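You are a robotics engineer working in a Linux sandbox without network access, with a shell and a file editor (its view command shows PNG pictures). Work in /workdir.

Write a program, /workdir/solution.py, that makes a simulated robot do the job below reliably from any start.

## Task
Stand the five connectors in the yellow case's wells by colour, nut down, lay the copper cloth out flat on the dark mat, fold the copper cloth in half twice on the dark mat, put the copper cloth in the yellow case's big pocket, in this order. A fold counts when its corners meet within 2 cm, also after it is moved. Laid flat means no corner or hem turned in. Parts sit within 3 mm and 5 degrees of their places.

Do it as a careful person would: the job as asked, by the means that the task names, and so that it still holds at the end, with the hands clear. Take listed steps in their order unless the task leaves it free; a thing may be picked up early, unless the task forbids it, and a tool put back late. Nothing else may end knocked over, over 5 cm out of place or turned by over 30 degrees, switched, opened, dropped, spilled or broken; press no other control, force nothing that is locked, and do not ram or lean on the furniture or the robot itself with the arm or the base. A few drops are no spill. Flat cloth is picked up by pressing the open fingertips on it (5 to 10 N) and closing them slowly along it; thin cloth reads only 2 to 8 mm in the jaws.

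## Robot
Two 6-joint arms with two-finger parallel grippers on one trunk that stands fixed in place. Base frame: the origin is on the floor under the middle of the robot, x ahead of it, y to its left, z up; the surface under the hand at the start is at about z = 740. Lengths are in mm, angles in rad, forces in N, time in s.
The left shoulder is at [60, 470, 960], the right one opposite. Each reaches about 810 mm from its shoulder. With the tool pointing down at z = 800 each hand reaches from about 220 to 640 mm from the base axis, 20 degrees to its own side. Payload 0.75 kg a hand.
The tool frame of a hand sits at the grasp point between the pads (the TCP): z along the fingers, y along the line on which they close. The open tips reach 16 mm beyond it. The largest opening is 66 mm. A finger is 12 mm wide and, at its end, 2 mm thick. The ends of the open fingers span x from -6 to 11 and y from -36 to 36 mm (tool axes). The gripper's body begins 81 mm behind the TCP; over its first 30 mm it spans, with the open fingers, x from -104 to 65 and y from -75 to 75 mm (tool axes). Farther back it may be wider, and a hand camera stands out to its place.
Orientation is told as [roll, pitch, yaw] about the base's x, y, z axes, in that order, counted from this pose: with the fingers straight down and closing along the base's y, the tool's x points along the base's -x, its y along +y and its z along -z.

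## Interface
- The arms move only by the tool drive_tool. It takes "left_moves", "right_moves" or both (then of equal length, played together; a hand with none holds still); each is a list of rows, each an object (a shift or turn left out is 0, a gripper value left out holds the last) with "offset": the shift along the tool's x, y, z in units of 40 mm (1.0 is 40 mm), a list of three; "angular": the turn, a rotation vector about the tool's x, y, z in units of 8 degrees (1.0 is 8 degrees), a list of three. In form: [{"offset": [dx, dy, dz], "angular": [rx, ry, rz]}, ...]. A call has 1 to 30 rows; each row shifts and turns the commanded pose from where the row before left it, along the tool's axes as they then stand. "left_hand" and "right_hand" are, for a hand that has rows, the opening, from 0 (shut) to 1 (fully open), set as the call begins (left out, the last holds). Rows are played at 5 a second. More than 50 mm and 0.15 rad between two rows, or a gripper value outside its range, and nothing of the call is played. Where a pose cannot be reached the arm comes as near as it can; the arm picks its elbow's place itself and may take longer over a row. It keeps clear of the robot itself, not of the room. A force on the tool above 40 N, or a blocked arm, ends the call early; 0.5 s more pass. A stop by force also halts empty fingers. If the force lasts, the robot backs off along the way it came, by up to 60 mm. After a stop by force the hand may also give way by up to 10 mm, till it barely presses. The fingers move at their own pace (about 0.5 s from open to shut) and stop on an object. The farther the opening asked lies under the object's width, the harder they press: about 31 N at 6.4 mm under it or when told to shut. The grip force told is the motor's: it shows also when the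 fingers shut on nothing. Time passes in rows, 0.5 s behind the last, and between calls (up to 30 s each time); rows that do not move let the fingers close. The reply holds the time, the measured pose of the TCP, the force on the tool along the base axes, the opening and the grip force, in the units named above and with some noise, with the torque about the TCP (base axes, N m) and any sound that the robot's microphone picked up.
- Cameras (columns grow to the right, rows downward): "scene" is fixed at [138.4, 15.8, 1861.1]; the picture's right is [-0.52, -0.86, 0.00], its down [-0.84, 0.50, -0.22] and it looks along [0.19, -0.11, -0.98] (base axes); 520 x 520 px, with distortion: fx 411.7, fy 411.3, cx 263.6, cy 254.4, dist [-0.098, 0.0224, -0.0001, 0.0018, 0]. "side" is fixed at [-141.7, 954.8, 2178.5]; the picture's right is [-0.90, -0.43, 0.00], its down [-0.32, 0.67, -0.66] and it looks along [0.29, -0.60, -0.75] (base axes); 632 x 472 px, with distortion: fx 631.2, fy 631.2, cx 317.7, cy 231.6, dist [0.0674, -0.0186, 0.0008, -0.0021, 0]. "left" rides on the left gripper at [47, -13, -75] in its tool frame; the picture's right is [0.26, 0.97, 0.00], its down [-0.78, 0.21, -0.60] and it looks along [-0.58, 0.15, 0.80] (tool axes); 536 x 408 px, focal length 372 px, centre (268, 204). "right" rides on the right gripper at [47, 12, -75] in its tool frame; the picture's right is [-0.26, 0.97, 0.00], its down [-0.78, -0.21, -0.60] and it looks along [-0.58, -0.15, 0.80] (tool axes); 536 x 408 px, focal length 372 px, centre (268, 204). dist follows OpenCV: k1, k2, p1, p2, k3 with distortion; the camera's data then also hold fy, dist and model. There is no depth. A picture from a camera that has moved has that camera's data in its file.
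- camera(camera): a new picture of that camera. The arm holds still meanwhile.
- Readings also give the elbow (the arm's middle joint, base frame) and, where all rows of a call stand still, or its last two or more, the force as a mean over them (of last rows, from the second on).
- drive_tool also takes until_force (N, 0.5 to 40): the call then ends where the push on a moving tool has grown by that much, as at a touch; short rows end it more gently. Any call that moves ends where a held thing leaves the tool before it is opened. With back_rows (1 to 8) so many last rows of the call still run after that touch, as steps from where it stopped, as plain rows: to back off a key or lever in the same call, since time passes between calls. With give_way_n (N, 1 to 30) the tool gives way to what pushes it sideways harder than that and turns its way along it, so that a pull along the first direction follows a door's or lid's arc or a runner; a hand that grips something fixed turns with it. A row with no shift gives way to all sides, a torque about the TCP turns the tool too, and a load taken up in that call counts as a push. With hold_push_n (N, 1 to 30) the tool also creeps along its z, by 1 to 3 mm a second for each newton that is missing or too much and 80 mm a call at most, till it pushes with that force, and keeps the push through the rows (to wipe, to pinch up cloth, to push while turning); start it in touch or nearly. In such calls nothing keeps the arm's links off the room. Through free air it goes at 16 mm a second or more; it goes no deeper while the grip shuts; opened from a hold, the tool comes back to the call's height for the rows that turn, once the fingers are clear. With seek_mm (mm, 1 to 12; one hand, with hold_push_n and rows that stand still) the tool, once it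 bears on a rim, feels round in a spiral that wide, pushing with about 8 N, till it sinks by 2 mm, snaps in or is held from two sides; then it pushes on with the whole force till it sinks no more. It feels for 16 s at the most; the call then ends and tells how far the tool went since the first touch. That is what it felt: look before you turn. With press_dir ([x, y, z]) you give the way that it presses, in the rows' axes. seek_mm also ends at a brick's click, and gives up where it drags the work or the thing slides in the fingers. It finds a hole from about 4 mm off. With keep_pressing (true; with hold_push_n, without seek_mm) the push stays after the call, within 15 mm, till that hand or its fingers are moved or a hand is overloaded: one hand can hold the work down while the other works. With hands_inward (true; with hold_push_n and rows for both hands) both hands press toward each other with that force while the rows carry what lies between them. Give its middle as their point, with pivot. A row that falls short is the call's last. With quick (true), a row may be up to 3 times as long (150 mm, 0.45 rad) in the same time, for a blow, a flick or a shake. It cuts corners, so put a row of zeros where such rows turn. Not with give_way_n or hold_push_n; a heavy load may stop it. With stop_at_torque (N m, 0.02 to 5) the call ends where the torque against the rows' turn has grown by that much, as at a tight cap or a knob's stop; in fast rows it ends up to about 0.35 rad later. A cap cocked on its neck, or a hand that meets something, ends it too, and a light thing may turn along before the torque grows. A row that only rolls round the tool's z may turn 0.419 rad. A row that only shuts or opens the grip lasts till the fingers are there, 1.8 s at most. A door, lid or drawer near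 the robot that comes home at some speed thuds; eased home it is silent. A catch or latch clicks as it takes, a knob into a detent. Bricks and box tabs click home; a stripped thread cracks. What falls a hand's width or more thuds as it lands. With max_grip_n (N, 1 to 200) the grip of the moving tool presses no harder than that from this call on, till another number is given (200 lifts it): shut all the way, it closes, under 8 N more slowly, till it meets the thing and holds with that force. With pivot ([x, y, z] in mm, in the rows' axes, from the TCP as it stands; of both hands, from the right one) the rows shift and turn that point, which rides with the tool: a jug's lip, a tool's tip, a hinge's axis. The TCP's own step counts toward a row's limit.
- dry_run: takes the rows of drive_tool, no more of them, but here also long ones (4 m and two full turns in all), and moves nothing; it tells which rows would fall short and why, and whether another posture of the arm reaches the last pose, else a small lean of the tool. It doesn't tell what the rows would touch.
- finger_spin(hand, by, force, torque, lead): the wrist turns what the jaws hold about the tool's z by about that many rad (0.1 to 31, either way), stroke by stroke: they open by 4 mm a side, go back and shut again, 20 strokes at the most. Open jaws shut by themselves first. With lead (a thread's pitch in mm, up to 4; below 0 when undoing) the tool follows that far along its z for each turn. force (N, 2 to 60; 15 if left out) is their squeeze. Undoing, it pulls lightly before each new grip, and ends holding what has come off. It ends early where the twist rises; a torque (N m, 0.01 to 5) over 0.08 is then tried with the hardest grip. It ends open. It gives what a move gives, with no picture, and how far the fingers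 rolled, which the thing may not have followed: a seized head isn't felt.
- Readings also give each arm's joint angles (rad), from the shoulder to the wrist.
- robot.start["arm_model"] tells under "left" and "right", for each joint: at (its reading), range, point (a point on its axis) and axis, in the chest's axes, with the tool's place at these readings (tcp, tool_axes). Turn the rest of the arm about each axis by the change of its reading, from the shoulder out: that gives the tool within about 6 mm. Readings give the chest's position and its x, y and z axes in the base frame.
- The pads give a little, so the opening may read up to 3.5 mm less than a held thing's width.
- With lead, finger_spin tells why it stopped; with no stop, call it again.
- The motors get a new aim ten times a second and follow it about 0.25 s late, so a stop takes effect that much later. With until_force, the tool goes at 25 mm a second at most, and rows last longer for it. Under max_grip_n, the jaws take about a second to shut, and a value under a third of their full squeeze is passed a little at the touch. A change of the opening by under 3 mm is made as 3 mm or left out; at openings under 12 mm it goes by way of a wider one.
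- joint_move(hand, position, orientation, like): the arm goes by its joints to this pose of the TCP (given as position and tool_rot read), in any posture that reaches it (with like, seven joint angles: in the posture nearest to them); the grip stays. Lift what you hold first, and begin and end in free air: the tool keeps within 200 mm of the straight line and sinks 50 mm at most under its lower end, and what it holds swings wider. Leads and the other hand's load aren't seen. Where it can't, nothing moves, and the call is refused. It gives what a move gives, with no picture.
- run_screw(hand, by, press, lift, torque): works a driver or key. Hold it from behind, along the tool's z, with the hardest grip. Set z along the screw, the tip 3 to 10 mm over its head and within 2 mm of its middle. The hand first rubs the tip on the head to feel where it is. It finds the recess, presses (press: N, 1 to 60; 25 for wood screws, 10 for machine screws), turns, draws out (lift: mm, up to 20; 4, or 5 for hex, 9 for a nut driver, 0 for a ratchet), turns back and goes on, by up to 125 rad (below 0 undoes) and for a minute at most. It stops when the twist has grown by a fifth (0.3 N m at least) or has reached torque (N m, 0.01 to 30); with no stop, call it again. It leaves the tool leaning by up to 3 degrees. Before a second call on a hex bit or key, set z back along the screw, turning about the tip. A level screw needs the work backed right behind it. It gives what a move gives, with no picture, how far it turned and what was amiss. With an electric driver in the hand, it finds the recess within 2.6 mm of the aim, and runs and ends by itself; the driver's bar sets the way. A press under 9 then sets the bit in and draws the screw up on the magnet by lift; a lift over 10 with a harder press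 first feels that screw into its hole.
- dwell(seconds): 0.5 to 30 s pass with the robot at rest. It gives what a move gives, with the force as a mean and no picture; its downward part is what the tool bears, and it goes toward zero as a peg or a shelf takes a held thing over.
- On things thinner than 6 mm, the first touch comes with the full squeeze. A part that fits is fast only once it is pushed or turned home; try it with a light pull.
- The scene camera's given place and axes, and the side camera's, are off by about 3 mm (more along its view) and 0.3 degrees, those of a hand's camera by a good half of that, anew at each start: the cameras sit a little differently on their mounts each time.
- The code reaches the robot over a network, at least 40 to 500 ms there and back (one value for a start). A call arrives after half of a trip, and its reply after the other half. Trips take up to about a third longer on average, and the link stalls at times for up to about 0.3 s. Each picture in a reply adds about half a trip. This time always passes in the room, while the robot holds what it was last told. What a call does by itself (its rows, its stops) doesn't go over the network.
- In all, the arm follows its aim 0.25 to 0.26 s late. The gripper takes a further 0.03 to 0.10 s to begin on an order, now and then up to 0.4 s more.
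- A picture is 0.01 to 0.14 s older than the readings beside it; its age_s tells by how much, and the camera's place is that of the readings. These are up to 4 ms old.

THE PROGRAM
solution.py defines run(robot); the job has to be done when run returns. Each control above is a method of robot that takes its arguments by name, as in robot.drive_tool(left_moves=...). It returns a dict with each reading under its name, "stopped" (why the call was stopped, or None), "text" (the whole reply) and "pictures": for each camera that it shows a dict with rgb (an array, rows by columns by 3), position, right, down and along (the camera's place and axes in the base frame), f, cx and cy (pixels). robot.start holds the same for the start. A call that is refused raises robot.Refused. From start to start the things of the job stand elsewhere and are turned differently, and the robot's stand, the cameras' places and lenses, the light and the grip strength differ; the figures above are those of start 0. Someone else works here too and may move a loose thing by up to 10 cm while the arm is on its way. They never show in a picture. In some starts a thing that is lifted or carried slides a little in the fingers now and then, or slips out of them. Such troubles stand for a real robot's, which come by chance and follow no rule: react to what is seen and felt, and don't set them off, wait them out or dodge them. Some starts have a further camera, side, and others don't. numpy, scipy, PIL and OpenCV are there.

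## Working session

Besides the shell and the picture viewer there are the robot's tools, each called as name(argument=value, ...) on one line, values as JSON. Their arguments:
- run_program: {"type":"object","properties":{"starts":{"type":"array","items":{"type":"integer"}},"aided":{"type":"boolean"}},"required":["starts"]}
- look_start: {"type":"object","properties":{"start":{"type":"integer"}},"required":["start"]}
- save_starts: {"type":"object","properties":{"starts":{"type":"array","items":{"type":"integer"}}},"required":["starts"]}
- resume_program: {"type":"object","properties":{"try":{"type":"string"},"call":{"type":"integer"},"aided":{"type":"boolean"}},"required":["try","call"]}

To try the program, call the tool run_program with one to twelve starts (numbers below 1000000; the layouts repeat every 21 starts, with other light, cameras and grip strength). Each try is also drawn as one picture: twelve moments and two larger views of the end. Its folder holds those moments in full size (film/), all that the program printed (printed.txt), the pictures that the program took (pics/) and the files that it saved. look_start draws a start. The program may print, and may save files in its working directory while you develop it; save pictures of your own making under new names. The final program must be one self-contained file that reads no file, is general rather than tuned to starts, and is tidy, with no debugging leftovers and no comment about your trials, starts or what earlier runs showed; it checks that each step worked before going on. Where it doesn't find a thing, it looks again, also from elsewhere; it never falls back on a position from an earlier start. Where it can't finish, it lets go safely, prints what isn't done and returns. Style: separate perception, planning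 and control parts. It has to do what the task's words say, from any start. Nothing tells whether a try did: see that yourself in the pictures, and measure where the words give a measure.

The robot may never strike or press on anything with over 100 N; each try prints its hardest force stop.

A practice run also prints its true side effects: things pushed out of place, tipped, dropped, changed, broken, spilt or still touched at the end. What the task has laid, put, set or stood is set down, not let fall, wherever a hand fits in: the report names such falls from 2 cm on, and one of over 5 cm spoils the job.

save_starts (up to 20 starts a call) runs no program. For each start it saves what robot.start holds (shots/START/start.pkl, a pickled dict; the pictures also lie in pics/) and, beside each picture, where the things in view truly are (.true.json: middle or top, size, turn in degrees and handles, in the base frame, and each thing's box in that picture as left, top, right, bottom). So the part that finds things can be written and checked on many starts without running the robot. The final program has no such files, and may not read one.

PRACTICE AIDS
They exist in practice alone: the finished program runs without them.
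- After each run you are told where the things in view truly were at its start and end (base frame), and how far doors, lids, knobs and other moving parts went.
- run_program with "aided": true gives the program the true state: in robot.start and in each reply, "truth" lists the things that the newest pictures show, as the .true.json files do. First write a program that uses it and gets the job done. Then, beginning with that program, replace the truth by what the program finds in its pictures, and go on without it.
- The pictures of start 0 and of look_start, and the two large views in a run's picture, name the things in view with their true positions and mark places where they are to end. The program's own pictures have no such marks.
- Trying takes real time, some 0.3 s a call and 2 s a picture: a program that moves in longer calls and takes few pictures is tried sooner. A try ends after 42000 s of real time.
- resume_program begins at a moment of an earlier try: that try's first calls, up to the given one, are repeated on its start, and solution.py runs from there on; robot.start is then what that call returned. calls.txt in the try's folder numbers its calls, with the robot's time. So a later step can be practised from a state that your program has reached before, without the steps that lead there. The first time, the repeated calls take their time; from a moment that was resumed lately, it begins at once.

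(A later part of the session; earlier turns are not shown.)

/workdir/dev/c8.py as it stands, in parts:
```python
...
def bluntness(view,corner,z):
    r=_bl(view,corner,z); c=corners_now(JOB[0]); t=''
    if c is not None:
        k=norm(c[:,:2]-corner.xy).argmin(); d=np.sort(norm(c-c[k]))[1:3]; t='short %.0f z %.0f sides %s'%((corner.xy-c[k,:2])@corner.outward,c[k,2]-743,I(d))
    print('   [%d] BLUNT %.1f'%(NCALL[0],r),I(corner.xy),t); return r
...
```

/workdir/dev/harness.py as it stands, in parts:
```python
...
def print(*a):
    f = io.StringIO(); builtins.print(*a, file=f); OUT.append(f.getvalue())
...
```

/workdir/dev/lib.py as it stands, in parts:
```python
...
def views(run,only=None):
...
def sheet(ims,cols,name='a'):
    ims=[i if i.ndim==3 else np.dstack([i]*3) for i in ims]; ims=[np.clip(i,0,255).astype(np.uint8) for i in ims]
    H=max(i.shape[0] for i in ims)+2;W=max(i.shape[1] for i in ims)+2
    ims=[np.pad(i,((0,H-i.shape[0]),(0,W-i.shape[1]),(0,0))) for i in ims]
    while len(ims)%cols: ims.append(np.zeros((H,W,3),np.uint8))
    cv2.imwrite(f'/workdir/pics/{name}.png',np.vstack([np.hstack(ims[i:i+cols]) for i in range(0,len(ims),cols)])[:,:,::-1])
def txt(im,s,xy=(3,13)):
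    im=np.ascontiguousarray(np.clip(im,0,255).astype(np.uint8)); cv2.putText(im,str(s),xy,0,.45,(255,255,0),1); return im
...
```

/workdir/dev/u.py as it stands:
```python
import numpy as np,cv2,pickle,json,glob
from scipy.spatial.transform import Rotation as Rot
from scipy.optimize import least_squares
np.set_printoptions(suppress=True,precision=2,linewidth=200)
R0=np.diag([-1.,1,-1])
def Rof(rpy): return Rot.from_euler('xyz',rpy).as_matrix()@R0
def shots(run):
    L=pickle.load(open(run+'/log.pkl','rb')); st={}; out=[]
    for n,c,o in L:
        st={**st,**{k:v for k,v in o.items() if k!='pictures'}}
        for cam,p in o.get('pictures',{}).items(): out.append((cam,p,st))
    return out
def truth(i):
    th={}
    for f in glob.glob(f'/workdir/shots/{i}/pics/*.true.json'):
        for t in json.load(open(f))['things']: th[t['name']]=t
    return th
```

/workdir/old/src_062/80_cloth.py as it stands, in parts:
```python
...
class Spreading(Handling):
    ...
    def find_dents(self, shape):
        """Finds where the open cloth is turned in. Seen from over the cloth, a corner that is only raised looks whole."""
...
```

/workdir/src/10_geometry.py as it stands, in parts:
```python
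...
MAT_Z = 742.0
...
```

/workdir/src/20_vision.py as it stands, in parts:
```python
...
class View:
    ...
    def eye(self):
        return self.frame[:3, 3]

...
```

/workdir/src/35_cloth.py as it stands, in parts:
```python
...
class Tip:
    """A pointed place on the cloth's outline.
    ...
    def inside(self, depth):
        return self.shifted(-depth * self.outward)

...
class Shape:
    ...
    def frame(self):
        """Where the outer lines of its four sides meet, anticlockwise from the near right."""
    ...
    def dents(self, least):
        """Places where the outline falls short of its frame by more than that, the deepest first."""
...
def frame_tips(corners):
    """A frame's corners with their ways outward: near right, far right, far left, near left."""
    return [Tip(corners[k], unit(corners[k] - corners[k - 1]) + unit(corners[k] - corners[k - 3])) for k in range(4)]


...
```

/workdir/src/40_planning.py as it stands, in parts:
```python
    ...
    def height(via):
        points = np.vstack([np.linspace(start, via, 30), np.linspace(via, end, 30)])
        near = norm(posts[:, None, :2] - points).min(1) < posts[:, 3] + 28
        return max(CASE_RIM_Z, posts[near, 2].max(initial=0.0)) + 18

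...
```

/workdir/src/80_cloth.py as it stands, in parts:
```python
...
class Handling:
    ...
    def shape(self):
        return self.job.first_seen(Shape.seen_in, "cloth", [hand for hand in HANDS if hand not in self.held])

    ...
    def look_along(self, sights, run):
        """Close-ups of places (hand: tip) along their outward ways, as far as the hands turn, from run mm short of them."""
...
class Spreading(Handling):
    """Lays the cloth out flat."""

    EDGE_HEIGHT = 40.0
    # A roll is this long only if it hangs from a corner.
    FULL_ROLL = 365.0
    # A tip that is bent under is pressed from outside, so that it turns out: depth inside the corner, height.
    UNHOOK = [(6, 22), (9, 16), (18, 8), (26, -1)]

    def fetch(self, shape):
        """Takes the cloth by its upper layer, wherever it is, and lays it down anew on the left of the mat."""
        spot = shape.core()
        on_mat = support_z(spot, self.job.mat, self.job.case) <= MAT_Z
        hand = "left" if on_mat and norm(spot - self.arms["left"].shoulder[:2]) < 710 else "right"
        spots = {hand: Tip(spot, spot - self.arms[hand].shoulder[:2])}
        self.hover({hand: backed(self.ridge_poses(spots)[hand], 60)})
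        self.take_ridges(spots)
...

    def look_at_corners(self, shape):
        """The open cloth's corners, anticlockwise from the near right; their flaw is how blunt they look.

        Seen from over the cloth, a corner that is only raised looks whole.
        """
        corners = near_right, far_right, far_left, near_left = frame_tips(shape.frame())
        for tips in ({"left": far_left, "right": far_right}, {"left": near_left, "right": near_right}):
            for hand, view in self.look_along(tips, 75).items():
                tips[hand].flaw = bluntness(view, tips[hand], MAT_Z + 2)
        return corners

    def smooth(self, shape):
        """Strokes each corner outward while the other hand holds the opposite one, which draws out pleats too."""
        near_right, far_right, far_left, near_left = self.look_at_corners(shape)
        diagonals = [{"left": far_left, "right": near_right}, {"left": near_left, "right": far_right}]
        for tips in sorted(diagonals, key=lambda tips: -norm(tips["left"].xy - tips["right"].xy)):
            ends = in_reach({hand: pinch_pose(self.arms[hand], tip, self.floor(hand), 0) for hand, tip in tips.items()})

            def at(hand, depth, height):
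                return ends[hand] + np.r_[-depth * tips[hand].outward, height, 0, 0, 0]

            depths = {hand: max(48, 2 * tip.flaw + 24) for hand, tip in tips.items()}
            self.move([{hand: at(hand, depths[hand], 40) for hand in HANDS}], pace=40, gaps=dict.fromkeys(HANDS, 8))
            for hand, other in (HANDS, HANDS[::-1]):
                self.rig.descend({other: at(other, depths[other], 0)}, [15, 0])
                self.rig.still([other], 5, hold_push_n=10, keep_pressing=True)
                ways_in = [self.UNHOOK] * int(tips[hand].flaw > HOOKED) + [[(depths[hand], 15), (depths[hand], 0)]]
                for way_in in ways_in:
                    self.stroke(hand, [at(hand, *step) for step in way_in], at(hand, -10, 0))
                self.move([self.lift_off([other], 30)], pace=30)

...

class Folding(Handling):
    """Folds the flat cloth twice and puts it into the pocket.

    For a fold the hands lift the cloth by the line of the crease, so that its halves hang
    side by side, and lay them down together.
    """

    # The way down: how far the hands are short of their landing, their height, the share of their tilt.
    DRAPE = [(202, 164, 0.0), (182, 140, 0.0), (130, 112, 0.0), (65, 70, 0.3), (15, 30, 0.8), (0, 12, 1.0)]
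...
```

```bash
cd /workdir; cat src/35_cloth.py; sed -n 300,320p src/80_cloth.py; cat dev/build.py; cat dev/c7.py dev/c8.py
```

```text
# ======================================================================================
# Perception: the cloth
# ======================================================================================

TABLE = Plan((150, -660), (740, 640), 1.5)
SEEN_WIDER = 5.0


class Tip:
    """A pointed place on the cloth's outline.

    flaw is how far it is from a square corner, rise how high it stands over the table.
    """

    def __init__(self, xy, outward, flaw=0.0, rise=0.0):
        self.xy, self.outward, self.flaw, self.rise = np.asarray(xy, float), unit(outward), flaw, rise

    def shifted(self, by):
        return Tip(self.xy + by, self.outward, self.flaw, self.rise)

    def inside(self, depth):
        return self.shifted(-depth * self.outward)

    def flat(self):
        """The tip as it would lie if it were not raised."""
        return Tip(self.xy + min(self.rise ** 2 / 40, self.rise) * self.outward, self.outward, self.flaw)


def copper_map(view, grid, z):
    """Where on a grid of points at that height the picture shows copper cloth."""
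    pixels = view.project(at_height(grid, z))
    chroma = view.sample(view.chroma, pixels)
    redness = chroma[..., 0] - 0.45 * chroma[..., 1]
    seen = view.shows(pixels, none_of(DARK, RED, YELLOW))
    slate = ndimage.maximum_filter(view.labels == SLATE, 7)
    mask = seen & (redness > np.where(view.pick(slate, pixels, False), 0.14, 0.17))
    return cv2.morphologyEx(mask.astype(np.uint8), cv2.MORPH_OPEN, np.ones((3, 3)))


class Shape:
    """The cloth's outline from above, as points STEP mm apart, anticlockwise."""

    STEP = 2.0

    def __init__(self, contour):
        if cv2.contourArea(contour.astype(np.float32), True) < 0:
            contour = contour[::-1]
        contour = ndimage.gaussian_filter1d(contour, 1.2, axis=0, mode="wrap")
        closed = np.vstack([contour, contour[:1]])
        run = np.r_[0, np.cumsum(norm(np.diff(closed, axis=0)))]
        stations = np.arange(0, run[-1], self.STEP)
        self.points = np.stack([np.interp(stations, run, closed[:, k]) for k in (0, 1)], 1)
        moments = cv2.moments(self.points.astype(np.float32))
        self.share = moments["m00"] / CLOTH_SIDE ** 2
        self.middle = np.array([moments["m10"], moments["m01"]]) / moments["m00"]

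    @staticmethod
    def seen_in(view):
        """The largest patch of cloth on the table, or None."""
        contours, _ = cv2.findContours(copper_map(view, TABLE.xy, MAT_Z + 2), cv2.RETR_EXTERNAL, cv2.CHAIN_APPROX_NONE)
        largest = max(contours, key=cv2.contourArea, default=None)
        if largest is None or cv2.contourArea(largest) * TABLE.cell ** 2 < 0.05 * CLOTH_SIDE ** 2:
            return None
        return Shape(TABLE.to_xy(largest[:, 0]))

    def stretch(self, index, first, last):
        """The points from first to last mm along the outline from a point."""
        steps = np.arange(round(first / self.STEP), round(last / self.STEP) + 1)
        return self.points[(index + steps) % len(self.points)]

    def tip_at(self, index, leg=40):
        legs = [self.stretch(index, -leg, -8)[::-1], self.stretch(index, 8, leg)]
        ways = [unit(part[-4:].mean(0) - part[:4].mean(0)) for part in legs]
        bends = [np.abs((part - part.mean(0)) @ left_of(along)).max() for part, along in zip(legs, ways)]
        angle = wrap(heading(ways[0]) - heading(ways[1]) - np.pi) + np.pi
        normals = left_of(np.array(ways))
        point = self.points[index]
        offsets = [(part.mean(0) - point) @ normal for part, normal in zip(legs, normals)]
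        blunt = norm(np.linalg.lstsq(normals, offsets, rcond=0.1)[0])
        flaw = sum(bends) + max(0.0, blunt - 3) + 20 * abs(angle - np.pi / 2)
        outward = unit(point - self.stretch(index, -24, 24).mean(0))
        return Tip(point + 2.5 * outward, outward, flaw)

    def tips(self):
        """All pointed places, the most like a corner first."""
        before, after = (np.roll(self.points, k, 0) for k in (8, -8))
        bulge = ((self.points - before) * -left_of(unit(after - before))).sum(1)
        peaks = (bulge == ndimage.maximum_filter1d(bulge, 15, mode="wrap")) & (bulge > 4)
        return sorted((self.tip_at(index) for index in np.flatnonzero(peaks)), key=lambda tip: tip.flaw)

    def farthest(self, direction):
        return self.tip_at(int((self.points @ direction).argmax()))

    def core(self):
        """A place deep inside it, toward the near left."""
        places = Plan(self.points.min(0), self.points.max(0), 10.0).xy.reshape(-1, 2)
        return min(places, key=lambda xy: max(self.beyond(xy), -65) + 0.03 * (xy[0] - xy[1]))

    def box(self):
        """The corners of the tightest rectangle round it, anticlockwise."""
        corners = cv2.boxPoints(cv2.minAreaRect(self.points.astype(np.float32))).astype(float)
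        return corners[np.argsort(heading((corners - corners.mean(0)).T))]

    def corners(self):
        """The tips toward the rectangle's corners."""
        box = self.box()
        return [self.farthest(unit(box[k] - box[k - 1]) + unit(box[k] - box[k - 3])) for k in range(4)]

    def frame(self):
        """Where the outer lines of its four sides meet, anticlockwise from the near right."""
        box = self.box()
        normals, offsets = [], []
        for a, b in zip(np.roll(box, 1, 0), box):
            along = unit(b - a)
            run, depth = (self.points - a) @ along, (self.points - a) @ left_of(along)
            near = (depth < 45) & (np.abs(run / norm(b - a) - 0.5) < 0.38)
            run, depth, line = run[near], depth[near], np.zeros(2)
            for slack in (20, 10, 5, 3, 3) * int(near.sum() > 10):
                miss = depth - np.polyval(line, run)
                line = np.polyfit(run, depth, 1, w=1 / np.hypot(1, np.maximum(miss, -0.3 * miss) * 2 / slack))
            normals.append(left_of(along) - line[0] * along)
            offsets.append(normals[-1] @ a + line[1])
        return np.array([np.linalg.solve([normals[k], normals[k - 3]], [offsets[k], offsets[k - 3]]) for k in range(4)])

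    def beyond(self, xy):
        """How far a point lies outside the outline (below 0: inside)."""
        return -cv2.pointPolygonTest(self.points.astype(np.float32), (float(xy[0]), float(xy[1])), True)

    def dents(self, least):
        """Places where the outline falls short of its frame by more than that, the deepest first."""
        corners = self.frame()
        border = np.vstack([np.linspace(a, b, 40, endpoint=False) for a, b in zip(corners, np.roll(corners, -1, 0))])
        depths = np.array([self.beyond(xy) for xy in border])
        dents = []
        for k in np.argsort(-depths):
            if depths[k] > least and all(norm(border[k] - dent.xy) > 65 for dent in dents):
                inner = self.points[norm(self.points - border[k]) < depths[k] + 2].mean(0)
                dents.append(Tip(inner, border[k] - inner, flaw=depths[k]))
        return dents


def side_middles(corners):
    """The middles of a frame's sides with their ways outward: right, far, left, near."""
    middles = (corners + np.roll(corners, -1, 0)) / 2
    return [Tip(middles[k], middles[k] - middles[k - 2]) for k in range(4)]


def frame_tips(corners):
    """A frame's corners with their ways outward: near right, far right, far left, near left."""
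    return [Tip(corners[k], unit(corners[k] - corners[k - 1]) + unit(corners[k] - corners[k - 3])) for k in range(4)]


def side_lengths(corners):
    return norm(np.roll(corners, -1, 0) - corners)


def tip_near(view, tip, z, slack):
    """The tip as a hand's camera shows it from close by; None if it isn't within slack."""
    plan = Plan(tip.xy - 25 - slack, tip.xy + 25 + slack, 0.75)
    offsets = plan.xy[copper_map(view, plan.xy, z + tip.rise) > 0] - tip.xy
    along, across = offsets @ tip.outward, offsets @ left_of(tip.outward)
    near = (np.abs(across) < max(16, 0.7 * slack)) & (along > -10 - slack)
    if near.sum() < 40:
        return None
    reach = along[near] - 0.15 * np.abs(across[near])
    offset = offsets[near][reach > reach.max() - 0.8].mean(0)
    return tip.shifted(offset) if norm(offset) < slack else None


def tip_in_space(inner, outer, tip, z, slack):
    """The tip with its rise, from a view from over the cloth and one from over the tip."""
    first, second = (tip_near(view, Tip(tip.xy, tip.outward, tip.flaw), z, slack) for view in (inner, outer))
    if first is None or second is None:
        return second
    slopes = [(seen.xy - view.eye[:2]) / (view.eye[2] - z) for seen, view in ((first, inner), (second, outer))]
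    rise = np.clip((first.xy - second.xy) @ tip.outward / ((slopes[0] - slopes[1]) @ tip.outward), 0, 30)
    return Tip(second.xy - rise * slopes[1], tip.outward, tip.flaw, rise)


def hem_near(view, spot, z, slack=25):
    """The spot moved onto the hem as a hand's camera shows it; None if no hem is within slack."""
    runs, across = np.arange(-slack, slack, 0.5), np.arange(-22, 22.1, 2)
    grid = spot.xy + runs[None, :, None] * spot.outward + across[:, None, None] * left_of(spot.outward)
    ends = [runs[line > 0].max() for line in copper_map(view, grid, z) if line.any()]
    if len(ends) < 8 or np.median(ends) > slack - 2:
        return None
    return spot.shifted(np.median(ends) * spot.outward)


def lies_at(view, hem, z):
    """Whether cloth lies on the mat just inside that place of a hem."""
    runs, across = np.arange(4, 14, 0.5), np.arange(-12, 12.1, 1)
    grid = hem.xy - runs[None, :, None] * hem.outward + across[:, None, None] * left_of(hem.outward)
    return copper_map(view, grid, z).mean() > 0.5


def bluntness(view, corner, z):
    """By how much a corner of the flat cloth is cut off, as a hand's camera shows it."""
    plan = Plan(corner.xy - 60, corner.xy + 60, 0.75)
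    points = plan.xy[copper_map(view, plan.xy, z) > 0]
    if not len(points):
        return 60.0
    slant = 0.6
    right, ahead, left = ((points @ turned(corner.outward, angle)).max() for angle in (-slant, 0.0, slant))
    return ((right + left) / 2 / np.cos(slant) - ahead) / np.tan(slant)


def innermost_line(shade):
    """The thin dark line that crosses all rows of a grey picture nearest to its plain first columns.

    Gives its column in each row.
    """
    slopes = np.arange(-2, 3)
    curvatures = [ndimage.gaussian_filter(shade, 1.6, order=order) for order in ((2, 0), (1, 1), (0, 2))]
    gains = []
    for slope in slopes:
        a, b = unit((-slope, 1))
        ridge = a * a * curvatures[0] + 2 * a * b * curvatures[1] + b * b * curvatures[2]
        ridge = sum(np.roll(ridge, (k, k * slope), (0, 1)) for k in range(-int(7 * b), int(7 * b) + 1))
        grain = 1.48 * np.median(np.abs(ridge[:, :60])) + 1e-6
        strength = np.clip(ridge / grain - 1.7, -1, 1.2) * np.exp((200 - np.arange(shade.shape[1])) / 80)
        gains.append(strength - 0.25 * (abs(slope) != 1))
    total, steps = np.zeros(shade.shape[1]), []
    for gain in np.swapaxes(gains, 0, 1):
        options = gain + [ndimage.shift(total, slope, order=0, cval=-1e9) for slope in slopes]
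        total = options.max(0)
        steps.append(slopes[options.argmax(0)])
    columns = [int(total.argmax())]
    for step in steps[:0:-1]:
        columns.append(columns[-1] - step[columns[-1]])
    return columns[::-1]


class Stack:
    """The free corners of the folded cloth from close by: the top layer's, and those that show under it.

    spread is how far apart they lie, offset the way from the top one to the others.
    """

    def __init__(self, view, corner, z):
        across, along = np.arange(-50, 50.1, 0.5), np.arange(-115, 20, 0.5)
        grid = corner.xy + across[:, None, None] * left_of(corner.outward) + along[None, :, None] * corner.outward
        shade = view.sample(view.logs.mean(-1), view.project(at_height(grid, z + 6)))
        edge = grid[np.arange(len(grid)), innermost_line(shade)]
        reach = ndimage.gaussian_filter1d(edge @ corner.outward, 2)
        self.top = edge[reach > reach.max() - 0.7].mean(0)

        chroma = view.sample(cv2.GaussianBlur(view.chroma, (0, 0), 1), view.project(at_height(grid, z + 2)))
        alike = norm(chroma - np.median(chroma[:, :60], (0, 1))) < 0.4
        patches = ndimage.label(ndimage.binary_opening(alike, np.ones((3, 3))))[0]
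        cloth = grid[patches == np.bincount(patches[:, :60].ravel()).argmax()]
        lower = np.array([cloth[(cloth @ turned(corner.outward, angle)).argmax()] for angle in (-0.45, 0.45)])
        self.offset = lower.mean(0) - self.top
        self.spread = max(*norm(lower - self.top), norm(lower[0] - lower[1]))
    def put_down(self, hand):
        self.release({hand: raised(self.rig.pose(hand), MAT_Z + self.LAY_HEIGHT - self.tips(hand)[2])})

    def open_out(self, shape):
        """From a heap by way of a roll and a triangle, which show the corners one after the other."""
        tip, x = best_tip(self.arms["left"], shape), self.roll_line()
        for tries_left in (2, 1, 0):
            if not self.held:
                self.take({"left": tip})
            self.draw_out(shape.middle, x)
            shape = self.shape()
            tip = shape.farthest((0.0, -1.0))
            if hangs_over(shape, self.job.mat):
                x += 45
                continue
            if norm(tip.xy - self.tips("left")[:2]) > self.FULL_ROLL or not tries_left:
                break
            self.put_down("left")
        self.take({"right": tip})
        corner = self.lay_triangle()
        neighbours = [tip for tip in self.shape().tips()
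import sys,glob,pickle,base64,zlib
# build.py a.py,b.py [run call]...
src=''.join(open(f).read() for f in sorted(glob.glob('/workdir/src/*.py')))
if len(sys.argv)>1:
    st={}
    for run,c in zip(sys.argv[2::2],sys.argv[3::2]):
        st[run,int(c)]=base64.b64encode(zlib.compress(pickle.load(open(f'/workdir/runs/{run}/log.pkl','rb'))['check'][int(c)])).decode()
    src+=open('/workdir/dev/harness.py').read()+f'\nSTATES={st!r}\n'+''.join(open(f).read() for f in sys.argv[1].split(','))
compile(src,'solution.py','exec')
open('/workdir/solution.py','w').write(src)

def I(a): return str(np.rint(a).astype(int).tolist()).replace(' ','')
def F1(a): return str(np.round(np.asarray(a,float),1).tolist()).replace(' ','')
def _fmt(a):
    if isinstance(a,Tip): return 'Tip(%s,%d,f%.0f)'%(I(a.xy),heading(a.outward)/DEG,a.flaw)
    if isinstance(a,Connector): return a.name
    if isinstance(a,dict): return '{'+' '.join(k[0]+':'+_fmt(v) for k,v in a.items())+'}'
    if isinstance(a,(Shape,list)) or callable(a): return ''
    if isinstance(a,np.ndarray): return I(a)
    return '%.2f'%a if isinstance(a,float) else str(a)
SUM=[]; LIMIT=[1e9]
class TimeUp(Exception): pass
def _wrap(cls,name,after=None,short=None,before=None):
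    f=getattr(cls,name)
    def g(self,*a,**k):
        if short:
            if self.rig.readings['clock']>LIMIT[0]: raise TimeUp
            print('[%d] %s t=%d'%(NCALL[0],name.upper(),self.rig.readings['clock']),*[_fmt(x) for x in a]); SUM.append(short+(a[0].name[0] if a and isinstance(a[0],Connector) else ''))
        if before: before(self,*a,**k)
        try: r=f(self,*a,**k)
        except Setback as e:
            if short and not hasattr(e,'told'): print('   [%d] SETBACK'%NCALL[0],e); SUM.append('!'); e.told=1
            raise
        if after: after(self,r,*a,**k)
        return r
    g.__name__=name
    setattr(cls,name,g)
def corners_now(job):
    t=cloth_truth(job)
    return np.array(t['own_corners'],float) if t else None
def meet(c,strip):
    D=norm(c[:,None]-c[None]); return np.sort(D,1)[:,1].max() if strip else D.max()
def _shape(self,shape):
    t=cloth_truth(self.job); F=shape.frame()
    c=np.array(t['own_corners']) if t else np.zeros((4,3))
    print('[%d] SHAPE %.3f/%s'%(NCALL[0],shape.share,t and t['lies_open']),'true',I(c))
    last=[s for s in ['x']+SUM if s[0] in 'DSLBFWGx'][-1].replace('Dt','Ft')
    if shape.share>.68 or last[0] in 'FW': print('      frame',I(F),I(side_lengths(F)),[_fmt(d) for d in shape.dents(8)])
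    SUM.append('%d'%(100*t['lies_open']) if t else '?')
    if last[0] in 'FW' and t:
        m=meet(c,t['lies_open']>.4); print('      MEET %.0f'%m,'beyond %.0f'%beyond_pocket(shape,self.job.case) if last=='W' else ''); SUM.append('(%.0f)'%m)
def _touch(self,r,poses,gap,push):
    print('   [%d] touch %d'%(NCALL[0],gap),*['%s miss%s at%s yaw %.0f lean %.0f'%(h[0],I((self.rig.pose(h)-p)[:3]),I(self.tips(h)[:2]),p[3]/DEG,norm(p[4:])/DEG) for h,p in poses.items()])
def _shut(self,r,hands,push,*a,**k):
    c=''
    if True:
        for h in hands: self.rig.look(h); c=corners_now(self.job)
    print('   [%d] gaps'%NCALL[0],[self.rig.gap(h) for h in hands],'at',[I(self.tips(h)-(0,0,744))+I(self.rig.pose(h)[4:]/DEG) for h in hands],'' if c is None or len(c)==0 else I(c))
def _take(self,r,*a,**k): print('   took',_fmt(r))
def _loc(self,r,spots,poses): print('   located',*['%s%s rise %.0f'%(h[0],I(r[h].xy-spots[h].xy),r[h].rise) for h in r])
def _hems(self,r,hems,*a,**k): c=corners_now(self.job); print('   [%d] hems'%NCALL[0],*[h[0]+I(r[h].xy-hems[h].xy) for h in r],'' if c is None else I(c))
def _prerel(self,poses,*a,**k):
    if isinstance(self,Folding):
        self.rig.look('left' if 'left' in poses else 'scene'); c=corners_now(self.job); print('   [%d] low'%NCALL[0],[I(self.tips(h)-(0,0,744)) for h in poses],'' if c is None else I(c))
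_slide=Rig.slide
def slide(self,hand,start,finish,push):
    a=self.pose(hand)-start; _slide(self,hand,start,finish,push); print('   [%d] slid'%NCALL[0],hand[0],I(finish[:2]),'miss',I(a[:3]),I((self.pose(hand)-finish)[:3]))
Rig.slide=slide
_wrap(Handling,'locate',_loc); _wrap(Folding,'find_hems',_hems); _wrap(Handling,'release',before=_prerel)
_wrap(Handling,'shape',_shape); _wrap(Handling,'touch_down',_touch); _wrap(Handling,'shut',_shut); _wrap(Handling,'take',_take)
for n,s in (('open_out','O'),('lay_again','A'),('draw_out','D'),('lay_triangle','S'),('lay_by_edge','L'),('smooth','B'),('fetch','G')): _wrap(Spreading,n,short=s)
for n,s in (('halve','F1'),('quarter','F2'),('square_up','FQ'),('stow','W')): _wrap(Folding,n,short=s)

def true_conn(job,c):
    for t in job.rig.readings.get('truth') or []:
        if t['name'].startswith(c.name): return t
def _round(self,r): print('   [%d] loose'%NCALL[0],{k:(I(w[:3,3]),'up' if w[2,2]>.9 else int(heading(-w[:2,2])/DEG),round(float(s),2)) for k,(w,s) in self.loose.items()},'seated',sorted(self.seated))
def _picked(self,r,c,gap,plan): p=self.rig.pose('right'); print('   [%d] picked'%NCALL[0],I(p[:3]),I(p[3:]/DEG),'gap',self.rig.gap('right'),'held',F1(self.held[:3,3]))
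def _aim(self,r,c): print('   [%d] aim held'%NCALL[0],F1(self.held[:3,3]),I(self.held[:2,2]/DEG),'case',F1(self.job.case[:2]),'depth %.0f'%self.depth())
def _line(self,r,c,yaw): print('   [%d] mouth'%NCALL[0],F1((self.rig.pose('right')-r)[:3]),'yaw',int(yaw/DEG))
def _press(self,r): print('   [%d] pressed depth %.1f'%(NCALL[0],self.depth())); SUM.extend(['p']*(not r))
def _carried(self,r,c,goal): print('   [%d] carried, low %.0f'%(NCALL[0],self.lowest(c,self.rig.pose('right'))))
def _seat(self,r,c): t=true_conn(self.job,c); print('   truth',t and (t['centre'],t.get('foot_top_z')),'well',I(self.well(c)))
_wrap(Seating,'look_round',_round); _wrap(Seating,'pick_up',_picked); _wrap(Seating,'aim',_aim); _wrap(Seating,'line_up',_line); _wrap(Seating,'press_home',_press); _wrap(Seating,'carry',_carried)
_wrap(Seating,'seat',_seat,short='s'); _wrap(Seating,'stand_up',short='u'); _wrap(Seating,'set_down',short='d')
_lies=lies_at
def lies_at(view,hem,z):
    r=_lies(view,hem,z); c=corners_now(JOB[0]); print('   [%d] lifted'%NCALL[0],I(moved(view.tool,TIP*UP)-(0,0,744)),'TOP ONLY' if r else 'lower held','' if c is None else I(c)); SUM.extend(['t']*int(r)); return r
_carry=Handling.carry
def carry(self,stations,**k):
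    _carry(self,stations,**k)
    if isinstance(self,Folding) and k.get('rest')==3:
        self.rig.look('scene'); c=corners_now(self.job); print('   [%d] hanging'%NCALL[0],[I(self.tips(h)-(0,0,744)) for h in stations[0]],'' if c is None else I(c))
Handling.carry=carry

_carry2=Handling.carry
def carry(self,stations,**k):
    if isinstance(self,Folding) and SUM[-1] in('FQ','W') and len(stations)>3:
        n=3 if SUM[-1]=='FQ' else len(stations)-2
        _carry2(self,stations[:n],**k); self.rig.look('scene'); c=corners_now(self.job); print('   [%d] towing'%NCALL[0],I(self.tips('right')-(0,0,744)),'' if c is None else I(c)); _carry2(self,stations[n:],**k)
    else: _carry2(self,stations,**k)
ORDER=[[0,1,2,3]]
def _order(self,shape):
    c=corners_now(self.job)
    if c is None: return
    m=c.mean(0); ORDER[0]=[int(np.argmax((c[:,:2]-m[:2])@d)) for d in ((-1,-1),(1,-1),(1,1),(-1,1))]; print('   order',ORDER[0])
_wrap(Folding,'halve',before=_order)
def REL(job):
    c=corners_now(job)
    if c is None: return ''
    c=c[ORDER[0]]; return ' '.join(I(c[k]-c[0]) for k in (1,2,3))+' bottom '+I(c[0])+' 3d %.0f'%meet(c,0)
def _stack(self,r,shape):
    print('   [%d] STACK %.1f'%(NCALL[0],r),'offset',I(self.stack.offset),'top',I(self.stack.top),REL(self.job)); SUM.append('e%.0f'%r)
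_wrap(Folding,'look_at_stack',_stack)
_wrap(Folding,'draw_top',short='Dt')
_bl=bluntness
def bluntness(view,corner,z):
    r=_bl(view,corner,z); c=corners_now(JOB[0]); t=''
    if c is not None:
        k=norm(c[:,:2]-corner.xy).argmin(); d=np.sort(norm(c-c[k]))[1:3]; t='short %.0f z %.0f sides %s'%((corner.xy-c[k,:2])@corner.outward,c[k,2]-743,I(d))
    print('   [%d] BLUNT %.1f'%(NCALL[0],r),I(corner.xy),t); return r
def _fold(self,r,fold,run,tilt): print('   [%d] FOLDGRIP'%NCALL[0],'run %d tilt %.2f'%(run,tilt),'held' if r else 'MISSED',I(fold.xy),REL(self.job)); SUM.append('g%.0f'%self.rig.gap('right') if r else 'm')
_wrap(Folding,'take_fold',_fold)

_strip=Folding.look_at_strip
def look_at_strip(self,shape):
    r=_strip(self,shape); c=corners_now(self.job); SUM.append('e%.0f'%r)
    if c is None: return r
    c=c[ORDER[0]]; print('   [%d] STRIP %.1f'%(NCALL[0],r),'L',I(c[3]-c[2]),'R',I(c[0]-c[1]))
    return meet(c,1) if BY_TRUTH[0] else r
BY_TRUTH=[False]
Folding.look_at_strip=look_at_strip
def _stroked(self,r,hand,way_in,finish):
    self.rig.look(hand); c=corners_now(self.job)
    if c is None: return
    out=unit(finish[:2]-way_in[-1][:2]); k=norm(c[:,:2]-finish[:2]).argmin()
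    print('   [%d] STROKED'%NCALL[0],hand[0],len(way_in),'short %.0f z %.0f diag %.0f other %.0f'%((finish[:2]-c[k,:2])@out-10,c[k,2]-743,norm(c[k]-c[k-2]),norm(c[k-1]-c[k-3])))
_wrap(Spreading,'stroke',_stroked)
```

```bash
cd /workdir; cp -r src old/src_064; python3 - <<'E'
import re
p='src/80_cloth.py'; s=open(p).read(); old=open('old/src_062/80_cloth.py').read()
s=s.replace('''    # A tip that is bent under is pressed from outside, so that it turns out: depth inside the corner, height.
    UNHOOK = [(6, 22), (9, 16), (18, 8), (26, -1)]
''','')
a=s.index('    def look_at_corners(self, shape):'); b=s.index('class Folding(Handling):')
oa=old.index('    def smooth(self, shape):'); ob=old.index('class Folding(Handling):')
new='''    def find_dents(self, shape, near_limit, far_limit):
        """Finds the open cloth's corners that look blunter than their limit.

        Seen from over the cloth, a corner that is only raised looks whole.
        """
        near_right, far_right, far_left, near_left = frame_tips(shape.frame())
        self.dents = []
        for left, right, limit in ((far_left, far_right, far_limit), (near_left, near_right, near_limit)):
            tips = {"left": left, "right": right}
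            for hand, view in self.look_along(tips, 75).items():
                depth = bluntness(view, tips[hand], MAT_Z + 2)
                if depth > limit:
                    self.dents.append(Tip(tips[hand].inside(depth + 4).xy, tips[hand].outward, flaw=depth + 4))
        return self.dents

'''
s=s[:a]+new+old[oa:ob]+s[b:]
open(p,'w').write(s)
E
sed -n '/def smooth/,/^class Folding/p' src/80_cloth.py; cat dev/t40.py; ls runs/055_start29 runs/055_start33; cat runs/055_start29/printed.txt | grep -v 'text:' | cut -c1-220 | head -120
```

```text
    def smooth(self, shape):
        """One hand holds the cloth down, while the other one flattens what is turned in or up on its side."""
        for hand, other in (HANDS, HANDS[::-1]):
            dents = [dent for dent in self.dents if SIDE[hand] * (dent.xy[1] - shape.middle[1]) > 0]
            if dents:
                self.pin_down(other, shape.middle + (0, 100 * SIDE[other]))
            for dent in dents:
                self.brush(hand, dent)

    def pin_down(self, hand, xy):
        """Presses the cloth to the mat there with one hand, while the other one makes room."""
        other = HANDS[1 - HANDS.index(hand)]
        pin = self.arms[hand].reaching(xy, self.floor(hand), self.arms[hand].bearing(xy))
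        aside = (xy[0] - 60, xy[1] + 260 * SIDE[other])
        waiting = self.arms[other].reaching(aside, self.floor(other) + 70, self.arms[other].bearing(aside))
        lifted = {hand: self.lift_off([hand], 45 * (self.tips(hand)[2] < 850))[hand] for hand in HANDS}
        self.move([lifted, {hand: raised(pin, 50), other: waiting}], pace=40, gaps=dict.fromkeys(HANDS, 8))
        self.rig.descend({hand: pin}, [25, 10, 0])
        self.rig.still([hand], 4, hold_push_n=8, keep_pressing=True)

    def brush(self, hand, dent):
        """Passes outward just above the cloth, which turns a flap back, and presses the flap down."""
        arm = self.arms[hand]
        yaw = arm.bearing(dent.xy) + wrap(heading(dent.outward) - arm.bearing(dent.xy), np.pi / 2)

        def over(run, height):
            return {hand: arm.reaching(dent.xy + run * dent.outward, self.floor(hand) + height, yaw)}

        runs = np.linspace(-dent.flaw - 24, dent.flaw - 5, 4)
        self.move([over(runs[0] - 14, 45)], pace=35)
        self.rig.descend(over(runs[0] - 7, 0), [25, 12])
        for run in runs:
            self.rig.settle(over(run, 4))
        self.rig.settle(over(runs[-1], -1))
        self.rig.still([hand], 4, hold_push_n=3)
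        self.move([self.lift_off([hand], 45)], pace=25)


class Folding(Handling):
# offline run of the seating with a fake rig
exec(open('t22.py').read().split("import lib;")[0])
FakeRig.drive=lambda *a,**k:None; FakeRig.gap=lambda s,h:18.
import lib; lib.case_near=lambda v,g:g; Connector.held=lambda s,v,e:e; Connector.in_well=lambda s,v,w:1
Seating.spot=lambda s,c:s.loose[c.name][0]; Seating.press_home=lambda s:True
def mk(mat):
    j=Job.__new__(Job); j.rig=FakeRig(); j.mat=np.r_[mat,0.]; j.case=j.rig.case=j.mat+(5,-345,0); return j
def rep(j,tag):
    L=j.rig.log; print(tag,'bad',sum(l[1] for l in L),'jump',max(l[2] for l in L)); j.rig.log=[]
    return L
FULL={'white':'white finned load','blue':'blue attenuator','orange':'orange attenuator','red':'red attenuator','green':'green stub aerial'}
if 'S' in sys.argv:
  for s in range(21):
    t=truth(s)
    if not t: continue
    j=mk(np.array(t['yellow case']['centre'][:2])-(5,-345)); S=Seating(j); S.loose={k:(frame(np.eye(3),np.r_[t[n]['centre'][:2],740]),1) for k,n in FULL.items() if n in t}
    o=[]; f=lib.low_path
    def lp(*a): r=f(*a); o.append(int(r[1])); return r
    lib.low_path=lp
    for k in list(S.loose):
        try: S.seat(CONNECTORS[k])
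        except Setback as e: print(s,k,e)
    lib.low_path=f; rep(j,(s,o))
if 'L' in sys.argv:
  rng=np.random.default_rng(1)
  for i in range(40):
    j=mk(((430,-30),(480,-80),(480,20))[i%3]); S=Seating(j); k=list(FULL)[i%5]; C=CONNECTORS[k]; xy=j.case[:2]+rng.uniform((-215,-200),(0,160)); a=rng.uniform(-3.14,3.14)
    axis=at_height(way(a),0.); S.loose={k:(frame(np.c_[UP,np.cross(axis,UP),axis],at_height(xy,support_z(xy,j.mat,j.case)+C.radius)-C.side_height*axis),1)}; o=[]
    try:
        for n in range(4):
            if C.upright(S.loose[k][0]): break
            S.stand_up(C); w=S.loose[k][0]; o.append((w[:3,3].round().tolist(),w[:3,2].round(2).tolist()))
    except Setback as e: o.append(str(e))
    L=rep(j,(k,(xy).round().tolist(),round(a/DEG),len(o),o[-1]))
    if str(i) in sys.argv:
        for l in L: print('    ',str(l[1:]).replace(' ',''))
runs/055_start29:
calls.txt
film
film.png
log.pkl
log.txt
pics
printed.txt
solution.py

runs/055_start33:
calls.txt
film
film.png
log.pkl
log.txt
pics
printed.txt
solution.py
sw ! sb so sr sg uw ! uw ! LEFT['white'] t427| 20 O D 30 S 34 ! 41 O D 51 S 54 L 100 B 100 B 100 A L 95 A L 100 B 100 F1 49 (13) F2 24 (24) W 25 (22) END1 t992
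```

```bash
cd /workdir; cat runs/055_start33/printed.txt | grep -v 'text:' | cut -c1-260 | head -120; cat dev/lib.py | head -80
```

```text
sw sb so ! sr sg uo do uo ! uo ! uo ! uo ! uo ! LEFT['orange'] t592| 21 O D 37 S 40 L 97 A L 97 F1 51 (36) F2 26 (54) O D 23 ! 24 O TIME t1011
import glob,json,pickle,time,sys,os
exec(''.join(open(f).read() for f in sorted(glob.glob('/workdir/src/*.py'))))
from u import truth
np.set_printoptions(suppress=True,precision=2,linewidth=200)
def views(run,only=None):
    run='/workdir/runs/'+run; V=pickle.load(open(run+'/log.pkl','rb'))['views']
    fs=[f for f in sorted(glob.glob(run+'/pics/*.png'),key=lambda f:int(os.path.basename(f).split('_')[0])) if not os.path.basename(f).startswith('000')][-len(V):]
    out=[]
    for f,d in zip(fs,V):
        assert d['camera'] in f,(f,d['camera'])
        if only and not only(d): continue
        p=json.load(open(f[:-4]+'.json')); p['rgb']=cv2.imread(f)[:,:,::-1]; v=View(p,d['tone']); v.frame=d['frame']; v.tool=d['tool']; v.joints=d['joints']; v.gap=d['gap']; v.info=d; v.file=f; v.call=d['call']; v.camera=d['camera']; out.append(v)
    return out
def state(run,call):
    return pickle.loads(pickle.load(open('/workdir/runs/'+run+'/log.pkl','rb'))['check'][call])
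def sheet(ims,cols,name='a'):
    ims=[i if i.ndim==3 else np.dstack([i]*3) for i in ims]; ims=[np.clip(i,0,255).astype(np.uint8) for i in ims]
    H=max(i.shape[0] for i in ims)+2;W=max(i.shape[1] for i in ims)+2
    ims=[np.pad(i,((0,H-i.shape[0]),(0,W-i.shape[1]),(0,0))) for i in ims]
    while len(ims)%cols: ims.append(np.zeros((H,W,3),np.uint8))
    cv2.imwrite(f'/workdir/pics/{name}.png',np.vstack([np.hstack(ims[i:i+cols]) for i in range(0,len(ims),cols)])[:,:,::-1])
def txt(im,s,xy=(3,13)):
    im=np.ascontiguousarray(np.clip(im,0,255).astype(np.uint8)); cv2.putText(im,str(s),xy,0,.45,(255,255,0),1); return im
def ortho(v,plan,z=742):
    return v.sample(v.rgb,v.project(at_height(plan.xy,z)))
def up(im): return np.ascontiguousarray(np.swapaxes(im,0,1)[::-1,::-1])
PAL=np.array([(70,80,100),(150,110,60),(230,200,0),(255,0,0),(255,130,0),(0,60,255),(0,200,0),(255,160,170),(255,255,255),(0,0,0),(90,0,90)],np.uint8)
def crop(im,px,r,s=1):
    o=cv2.getRectSubPix(np.clip(im,0,255).astype(np.uint8),(2*r,2*r),tuple(float(a) for a in px)); return cv2.resize(o,None,fx=s,fy=s,interpolation=cv2.INTER_NEAREST)
def overlay(v,o,r=75,s=3,centre=None):
    px=v.project(o.points); c=np.rint(px.mean(0) if centre is None else centre); im=crop(v.rgb*1.4,c-.5,r,s); ok=o.agreeing(v)
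    for p,k in zip(px,ok): cv2.circle(im,tuple(np.rint((p-c+r+.5)*s-.5).astype(int)),1,(0,255,255) if k else (255,0,255),-1)
    return im
```

```bash
cd /workdir; grep -v 'text:' runs/055_start29/log.txt | cut -c1-220 | sed -n 1,60p; echo; echo =======; grep -v 'text:' runs/055_start33/log.txt | cut -c1-240 | sed -n 1,75p
```

```text
mat [433.83 -30.17   0.  ] case [ 439.24 -375.12    0.  ]
   [43] loose {'blue': ('[255,-271,740]', 'up', 0.94), 'green': ('[257,-315,740]', 'up', 0.98), 'orange': ('[232,-383,740]', 'up', 0.78), 'white': ('[252,-507,740]', 'up', 0.93), 'red': ('[321,-553,740]', 'up', 0.85)} se
[43] SEAT t=88 white
   [48] SETBACK the white connector is not where it was
   [56] loose {'blue': ('[255,-271,740]', 'up', 0.92), 'green': ('[257,-315,740]', 'up', 0.98), 'orange': ('[232,-383,740]', 'up', 0.78), 'white': ('[702,-209,753]', 36, 0.65), 'red': ('[321,-553,740]', 'up', 0.86)} seat
[56] SEAT t=120 blue
   [66] picked [255,-269,787] [86,0,-2] gap 18.7 held [-1.3,-0.2,46.5]
   [68] carried, low 788
   [70] aim held [-0.0,-2.0,46.8] [2,0] case [439.6,-375.4] depth -15
   [73] mouth [-1.2,0.3,3.8] yaw 85
   [78] pressed depth 23.4
   truth ([322.0, -371.0, 778.0], [750.0, 807.0]) well [327,-373]
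[82] SEAT t=159 orange
   [92] picked [233,-382,788] [2,-6,0] gap 18.7 held [-4.7,-0.0,47.3]
   [94] carried, low 787
   [95] aim held [-2.9,-1.9,48.3] [5,0] case [440.0,-374.8] depth -14
   [98] mouth [0.6,1.1,5.6] yaw 80
   [102] pressed depth 23.5
   truth ([321.0, -331.0, 778.0], [750.0, 806.0]) well [327,-331]
[106] SEAT t=194 red
   [116] picked [320,-553,787] [-18,0,0] gap 18.6 held [-1.0,-0.0,47.0]
   [118] carried, low 821
   [122] aim held [-0.9,-1.6,49.4] [0,0] case [439.4,-375.0] depth -15
   [125] mouth [-0.7,0.4,3.7] yaw 84
   [130] pressed depth 23.9
   truth ([321.0, -290.0, 778.0], [750.0, 806.0]) well [326,-290]
[134] SEAT t=234 green
   [144] picked [258,-316,787] [33,0,0] gap 15.5 held [-0.3,0.0,47.4]
   [146] carried, low 790
   [148] aim held [-0.2,-1.6,46.2] [0,0] case [438.9,-375.0] depth -18
   [154] aim held [-0.2,-1.1,46.8] [0,0] case [438.9,-375.0] depth -20
   [161] aim held [-0.1,-1.1,46.5] [0,0] case [438.9,-375.0] depth -23
   [164] mouth [-0.9,0.9,3.4] yaw 34
   [169] pressed depth 22.4
   truth ([322.0, -462.0, 790.0], [750.0, 830.0]) well [326,-462]
[173] STAND_UP t=282 white
   [175] SETBACK the white connector is not where it was
   [212] loose {'white': ('[245,-598,757]', -95, 0.62)} seated ['blue', 'green', 'orange', 'red']
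[212] STAND_UP t=354 white
   [214] SETBACK the white connector is not where it was
   [251] loose {} seated ['blue', 'green', 'orange', 'red']
[254] SHAPE 0.192/0.2 true [[430,375,753],[382,299,741],[318,186,741],[440,306,748]]
[254] OPEN_OUT t=431 
   located l[0,0] rise 0
   [267] touch 38 l miss[1,0,1] at[391,166] yaw 18 lean 2
   [269] gaps [2.9] at ['[384,183]'] 
   took {l:Tip([394,155],-71,f4)}
[269] DRAW_OUT t=455 [389,275] -1
[272] SHAPE 0.281/0.3 true [[355,58,743],[393,101,764],[286,370,741],[429,249,741]]
   located r[1,3] rise 7
   [284] touch 38 r miss[2,2,0] at[388,71] yaw 5 lean 16
   [286] gaps [2.2] at ['[388,77]'] 
   took {r:Tip([381,58],-85,f22)}
[286] LAY_TRIANGLE t=488 {l:-1 r:1}
[295] SHAPE 0.350/0.34 true [[521,-134,780],[386,-30,743],[501,134,747],[429,143,751]]
   [295] SETBACK no second corner shows
[298] SHAPE 0.429/0.41 true [[524,-159,743],[386,-30,743],[509,127,755],[429,143,751]]
[298] OPEN_OUT t=514 
   located l[2,-2] rise 0
   [310] touch 38 l miss[-1,-1,0] at[404,-35] yaw -74 lean 5

=======
mat [482.4 -31.1   0. ] case [ 487.8  -376.21    0.  ]
   [43] loose {'blue': ('[283,-306,740]', 'up', 0.95), 'green': ('[294,-407,740]', 'up', 1.0), 'orange': ('[307,-463,740]', 'up', 0.86), 'white': ('[304,-535,740]', 'up', 0.95), 'red': ('[473,-590,740]', 'up', 0.95)} seated []
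[43] SEAT t=97 white
   [53] picked [305,-536,790] [-15,0,0] gap 30.8 held [1.3,0.1,50.0]
   [55] carried, low 786
   [56] aim held [1.3,-0.2,49.9] [0,0] case [487.7,-376.7] depth -14
   [62] aim held [1.3,0.1,49.8] [0,0] case [487.5,-376.8] depth -23
   [65] mouth [1.0,0.4,3.9] yaw -15
   [70] pressed depth 22.9
   truth ([372.0, -421.0, 779.0], [750.0, 808.0]) well [374,-421]
[74] SEAT t=146 blue
   [84] picked [282,-306,787] [37,0,0] gap 18.8 held [-0.5,-0.0,46.8]
   [86] carried, low 789
   [88] aim held [-0.4,-1.6,48.0] [0,0] case [487.9,-376.9] depth -16
   [91] mouth [1.4,-0.0,1.9] yaw 85
   [96] pressed depth 23.8
   truth ([372.0, -375.0, 778.0], [750.0, 806.0]) well [375,-374]
[100] SEAT t=183 orange
   [110] picked [308,-465,788] [6,0,0] gap 18.8 held [1.5,0.1,48.4]
  [112] stopped: stopped in row 4 (right hand): the held thing left the tool; the commanded pose is now the measured one
   [112] SETBACK the hand was stopped on its way
   [120] loose {'green': ('[294,-407,740]', 'up', 1.0), 'orange': ('[283,-457,747]', -33, 0.69), 'red': ('[473,-590,740]', 'up', 0.89)} seated ['blue', 'white']
[120] SEAT t=223 red
   [130] picked [472,-591,787] [-16,0,0] gap 18.8 held [0.2,0.1,47.4]
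   [133] carried, low 790
   [135] aim held [0.3,-0.6,47.5] [0,0] case [487.3,-378.0] depth -17
   [141] aim held [0.3,-0.2,46.9] [0,0] case [487.3,-378.1] depth -21
   [144] mouth [0.6,0.2,3.4] yaw -15
   [148] pressed depth 23.3
   truth ([371.0, -293.0, 778.0], [750.0, 806.0]) well [374,-294]
[152] SEAT t=272 green
   [162] picked [294,-406,788] [15,0,0] gap 15.4 held [0.1,-0.1,47.6]
   [164] carried, low 822
   [168] aim held [0.1,-0.1,47.6] [0,0] case [487.7,-378.1] depth -18
   [171] mouth [-0.7,-0.4,2.4] yaw 90
   [175] pressed depth 19.9
   truth ([372.0, -467.0, 790.0], [750.0, 830.0]) well [375,-466]
[179] STAND_UP t=313 orange
   [189] picked [254,-437,759] [-34,0,0] gap 18.8 held [-36.0,0.1,10.6]
[189] SET_DOWN t=331 orange False
   [191] carried, low 846
[198] STAND_UP t=350 orange
   [200] SETBACK the orange connector is not where it was
   [216] loose {'orange': ('[484,-125,750]', -17, 0.72)} seated ['blue', 'green', 'red', 'white']
[216] STAND_UP t=389 orange
   [218] SETBACK the orange connector is not where it was
   [234] loose {'orange': ('[484,-125,750]', -18, 0.71)} seated ['blue', 'green', 'red', 'white']
[234] STAND_UP t=430 orange
   [236] SETBACK the orange connector is not where it was
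   [252] loose {'orange': ('[484,-125,750]', -17, 0.67)} seated ['blue', 'green', 'red', 'white']
[252] STAND_UP t=472 orange
   [254] SETBACK the orange connector is not where it was
   [278] loose {'orange': ('[484,-126,750]', -19, 0.69)} seated ['blue', 'green', 'red', 'white']
[278] STAND_UP t=532 orange
   [280] SETBACK the orange connector is not where it was
   [304] loose {'orange': ('[484,-125,750]', -18, 0.72)} seated ['blue', 'green', 'red', 'white']
[307] SHAPE 0.190/0.21 true [[489,307,744],[394,281,741],[291,200,741],[454,246,741]]
[307] OPEN_OUT t=599 
   located l[0,1] rise 0
   [320] touch 38 l miss[1,-3,1] at[308,194] yaw -97 lean 2
   [322] gaps [1.9] at ['[324,193]'] 
   took {l:Tip([295,198],172,f2)}
[322] DRAW_OUT t=626 [393,254] -1
[325] SHAPE 0.356/0.37 true [[341,-30,743],[354,75,758],[346,381,786],[343,125,743]]
   located r[0,1] rise 0
   [339] touch 38 r miss[0,-2,-2] at[341,-21] yaw 2 lean 2
   [341] gaps [1.7] at ['[341,-3]'] 
   took {r:Tip([342,-30],-87,f2)}
[341] LAY_TRIANGLE t=664 {l:-1 r:1}
[350] SHAPE 0.399/0.4 true [[536,-155,768],[396,-30,743],[583,218,763],[335,60,746]]
   located l[0,0] rise 0
   [362] touch 38 l miss[-1,0,0] at[348,55] yaw -103 lean 2
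   [364] gaps [1.9] at ['[364,50]'] 
   took {l:Tip([338,58],167,f5)}
[364] LAY_BY_EDGE t=708 {l:Tip([338,58],167,f5) r:Tip([545,-181],-90,f0)} 1
```

```bash
cd /workdir/dev; cat > t78.py <<'E'
from lib import *
ims=[]
for run,calls in (('055_start29',(45,46,47,48,56,175,212,214)),('055_start33',(200,216,218,234)),('055_start30',(112,113,114)),('055_start35',(104,105,106))):
    V=views(run,lambda d:d['call'] in calls)
    for v in V:
        ims.append(txt(cv2.resize(np.clip(v.rgb*1.2,0,255),None,fx=.75,fy=.75,interpolation=cv2.INTER_AREA),f'{run[-2:]} {v.call} {v.camera}'))
        print(run,v.call,v.camera,v.eye.round())
sheet(ims,4)
E
python3 t78.py
```

```text
055_start29 45 right [ 214. -486.  948.]
055_start29 48 right [ 209. -487.  898.]
055_start29 56 right [ 189. -492. 1058.]
055_start29 175 right [ 576. -289.  920.]
055_start29 212 right [ 283. -477. 1058.]
055_start29 214 right [ 280. -469.  938.]
055_start33 200 right [284. -38. 859.]
055_start33 216 right [ 215. -304. 1061.]
055_start33 218 right [282. -52. 853.]
055_start33 234 right [ 215. -303. 1063.]
055_start30 114 right [ 235. -352.  913.]
055_start35 106 right [ 279. -530. 1056.]
```

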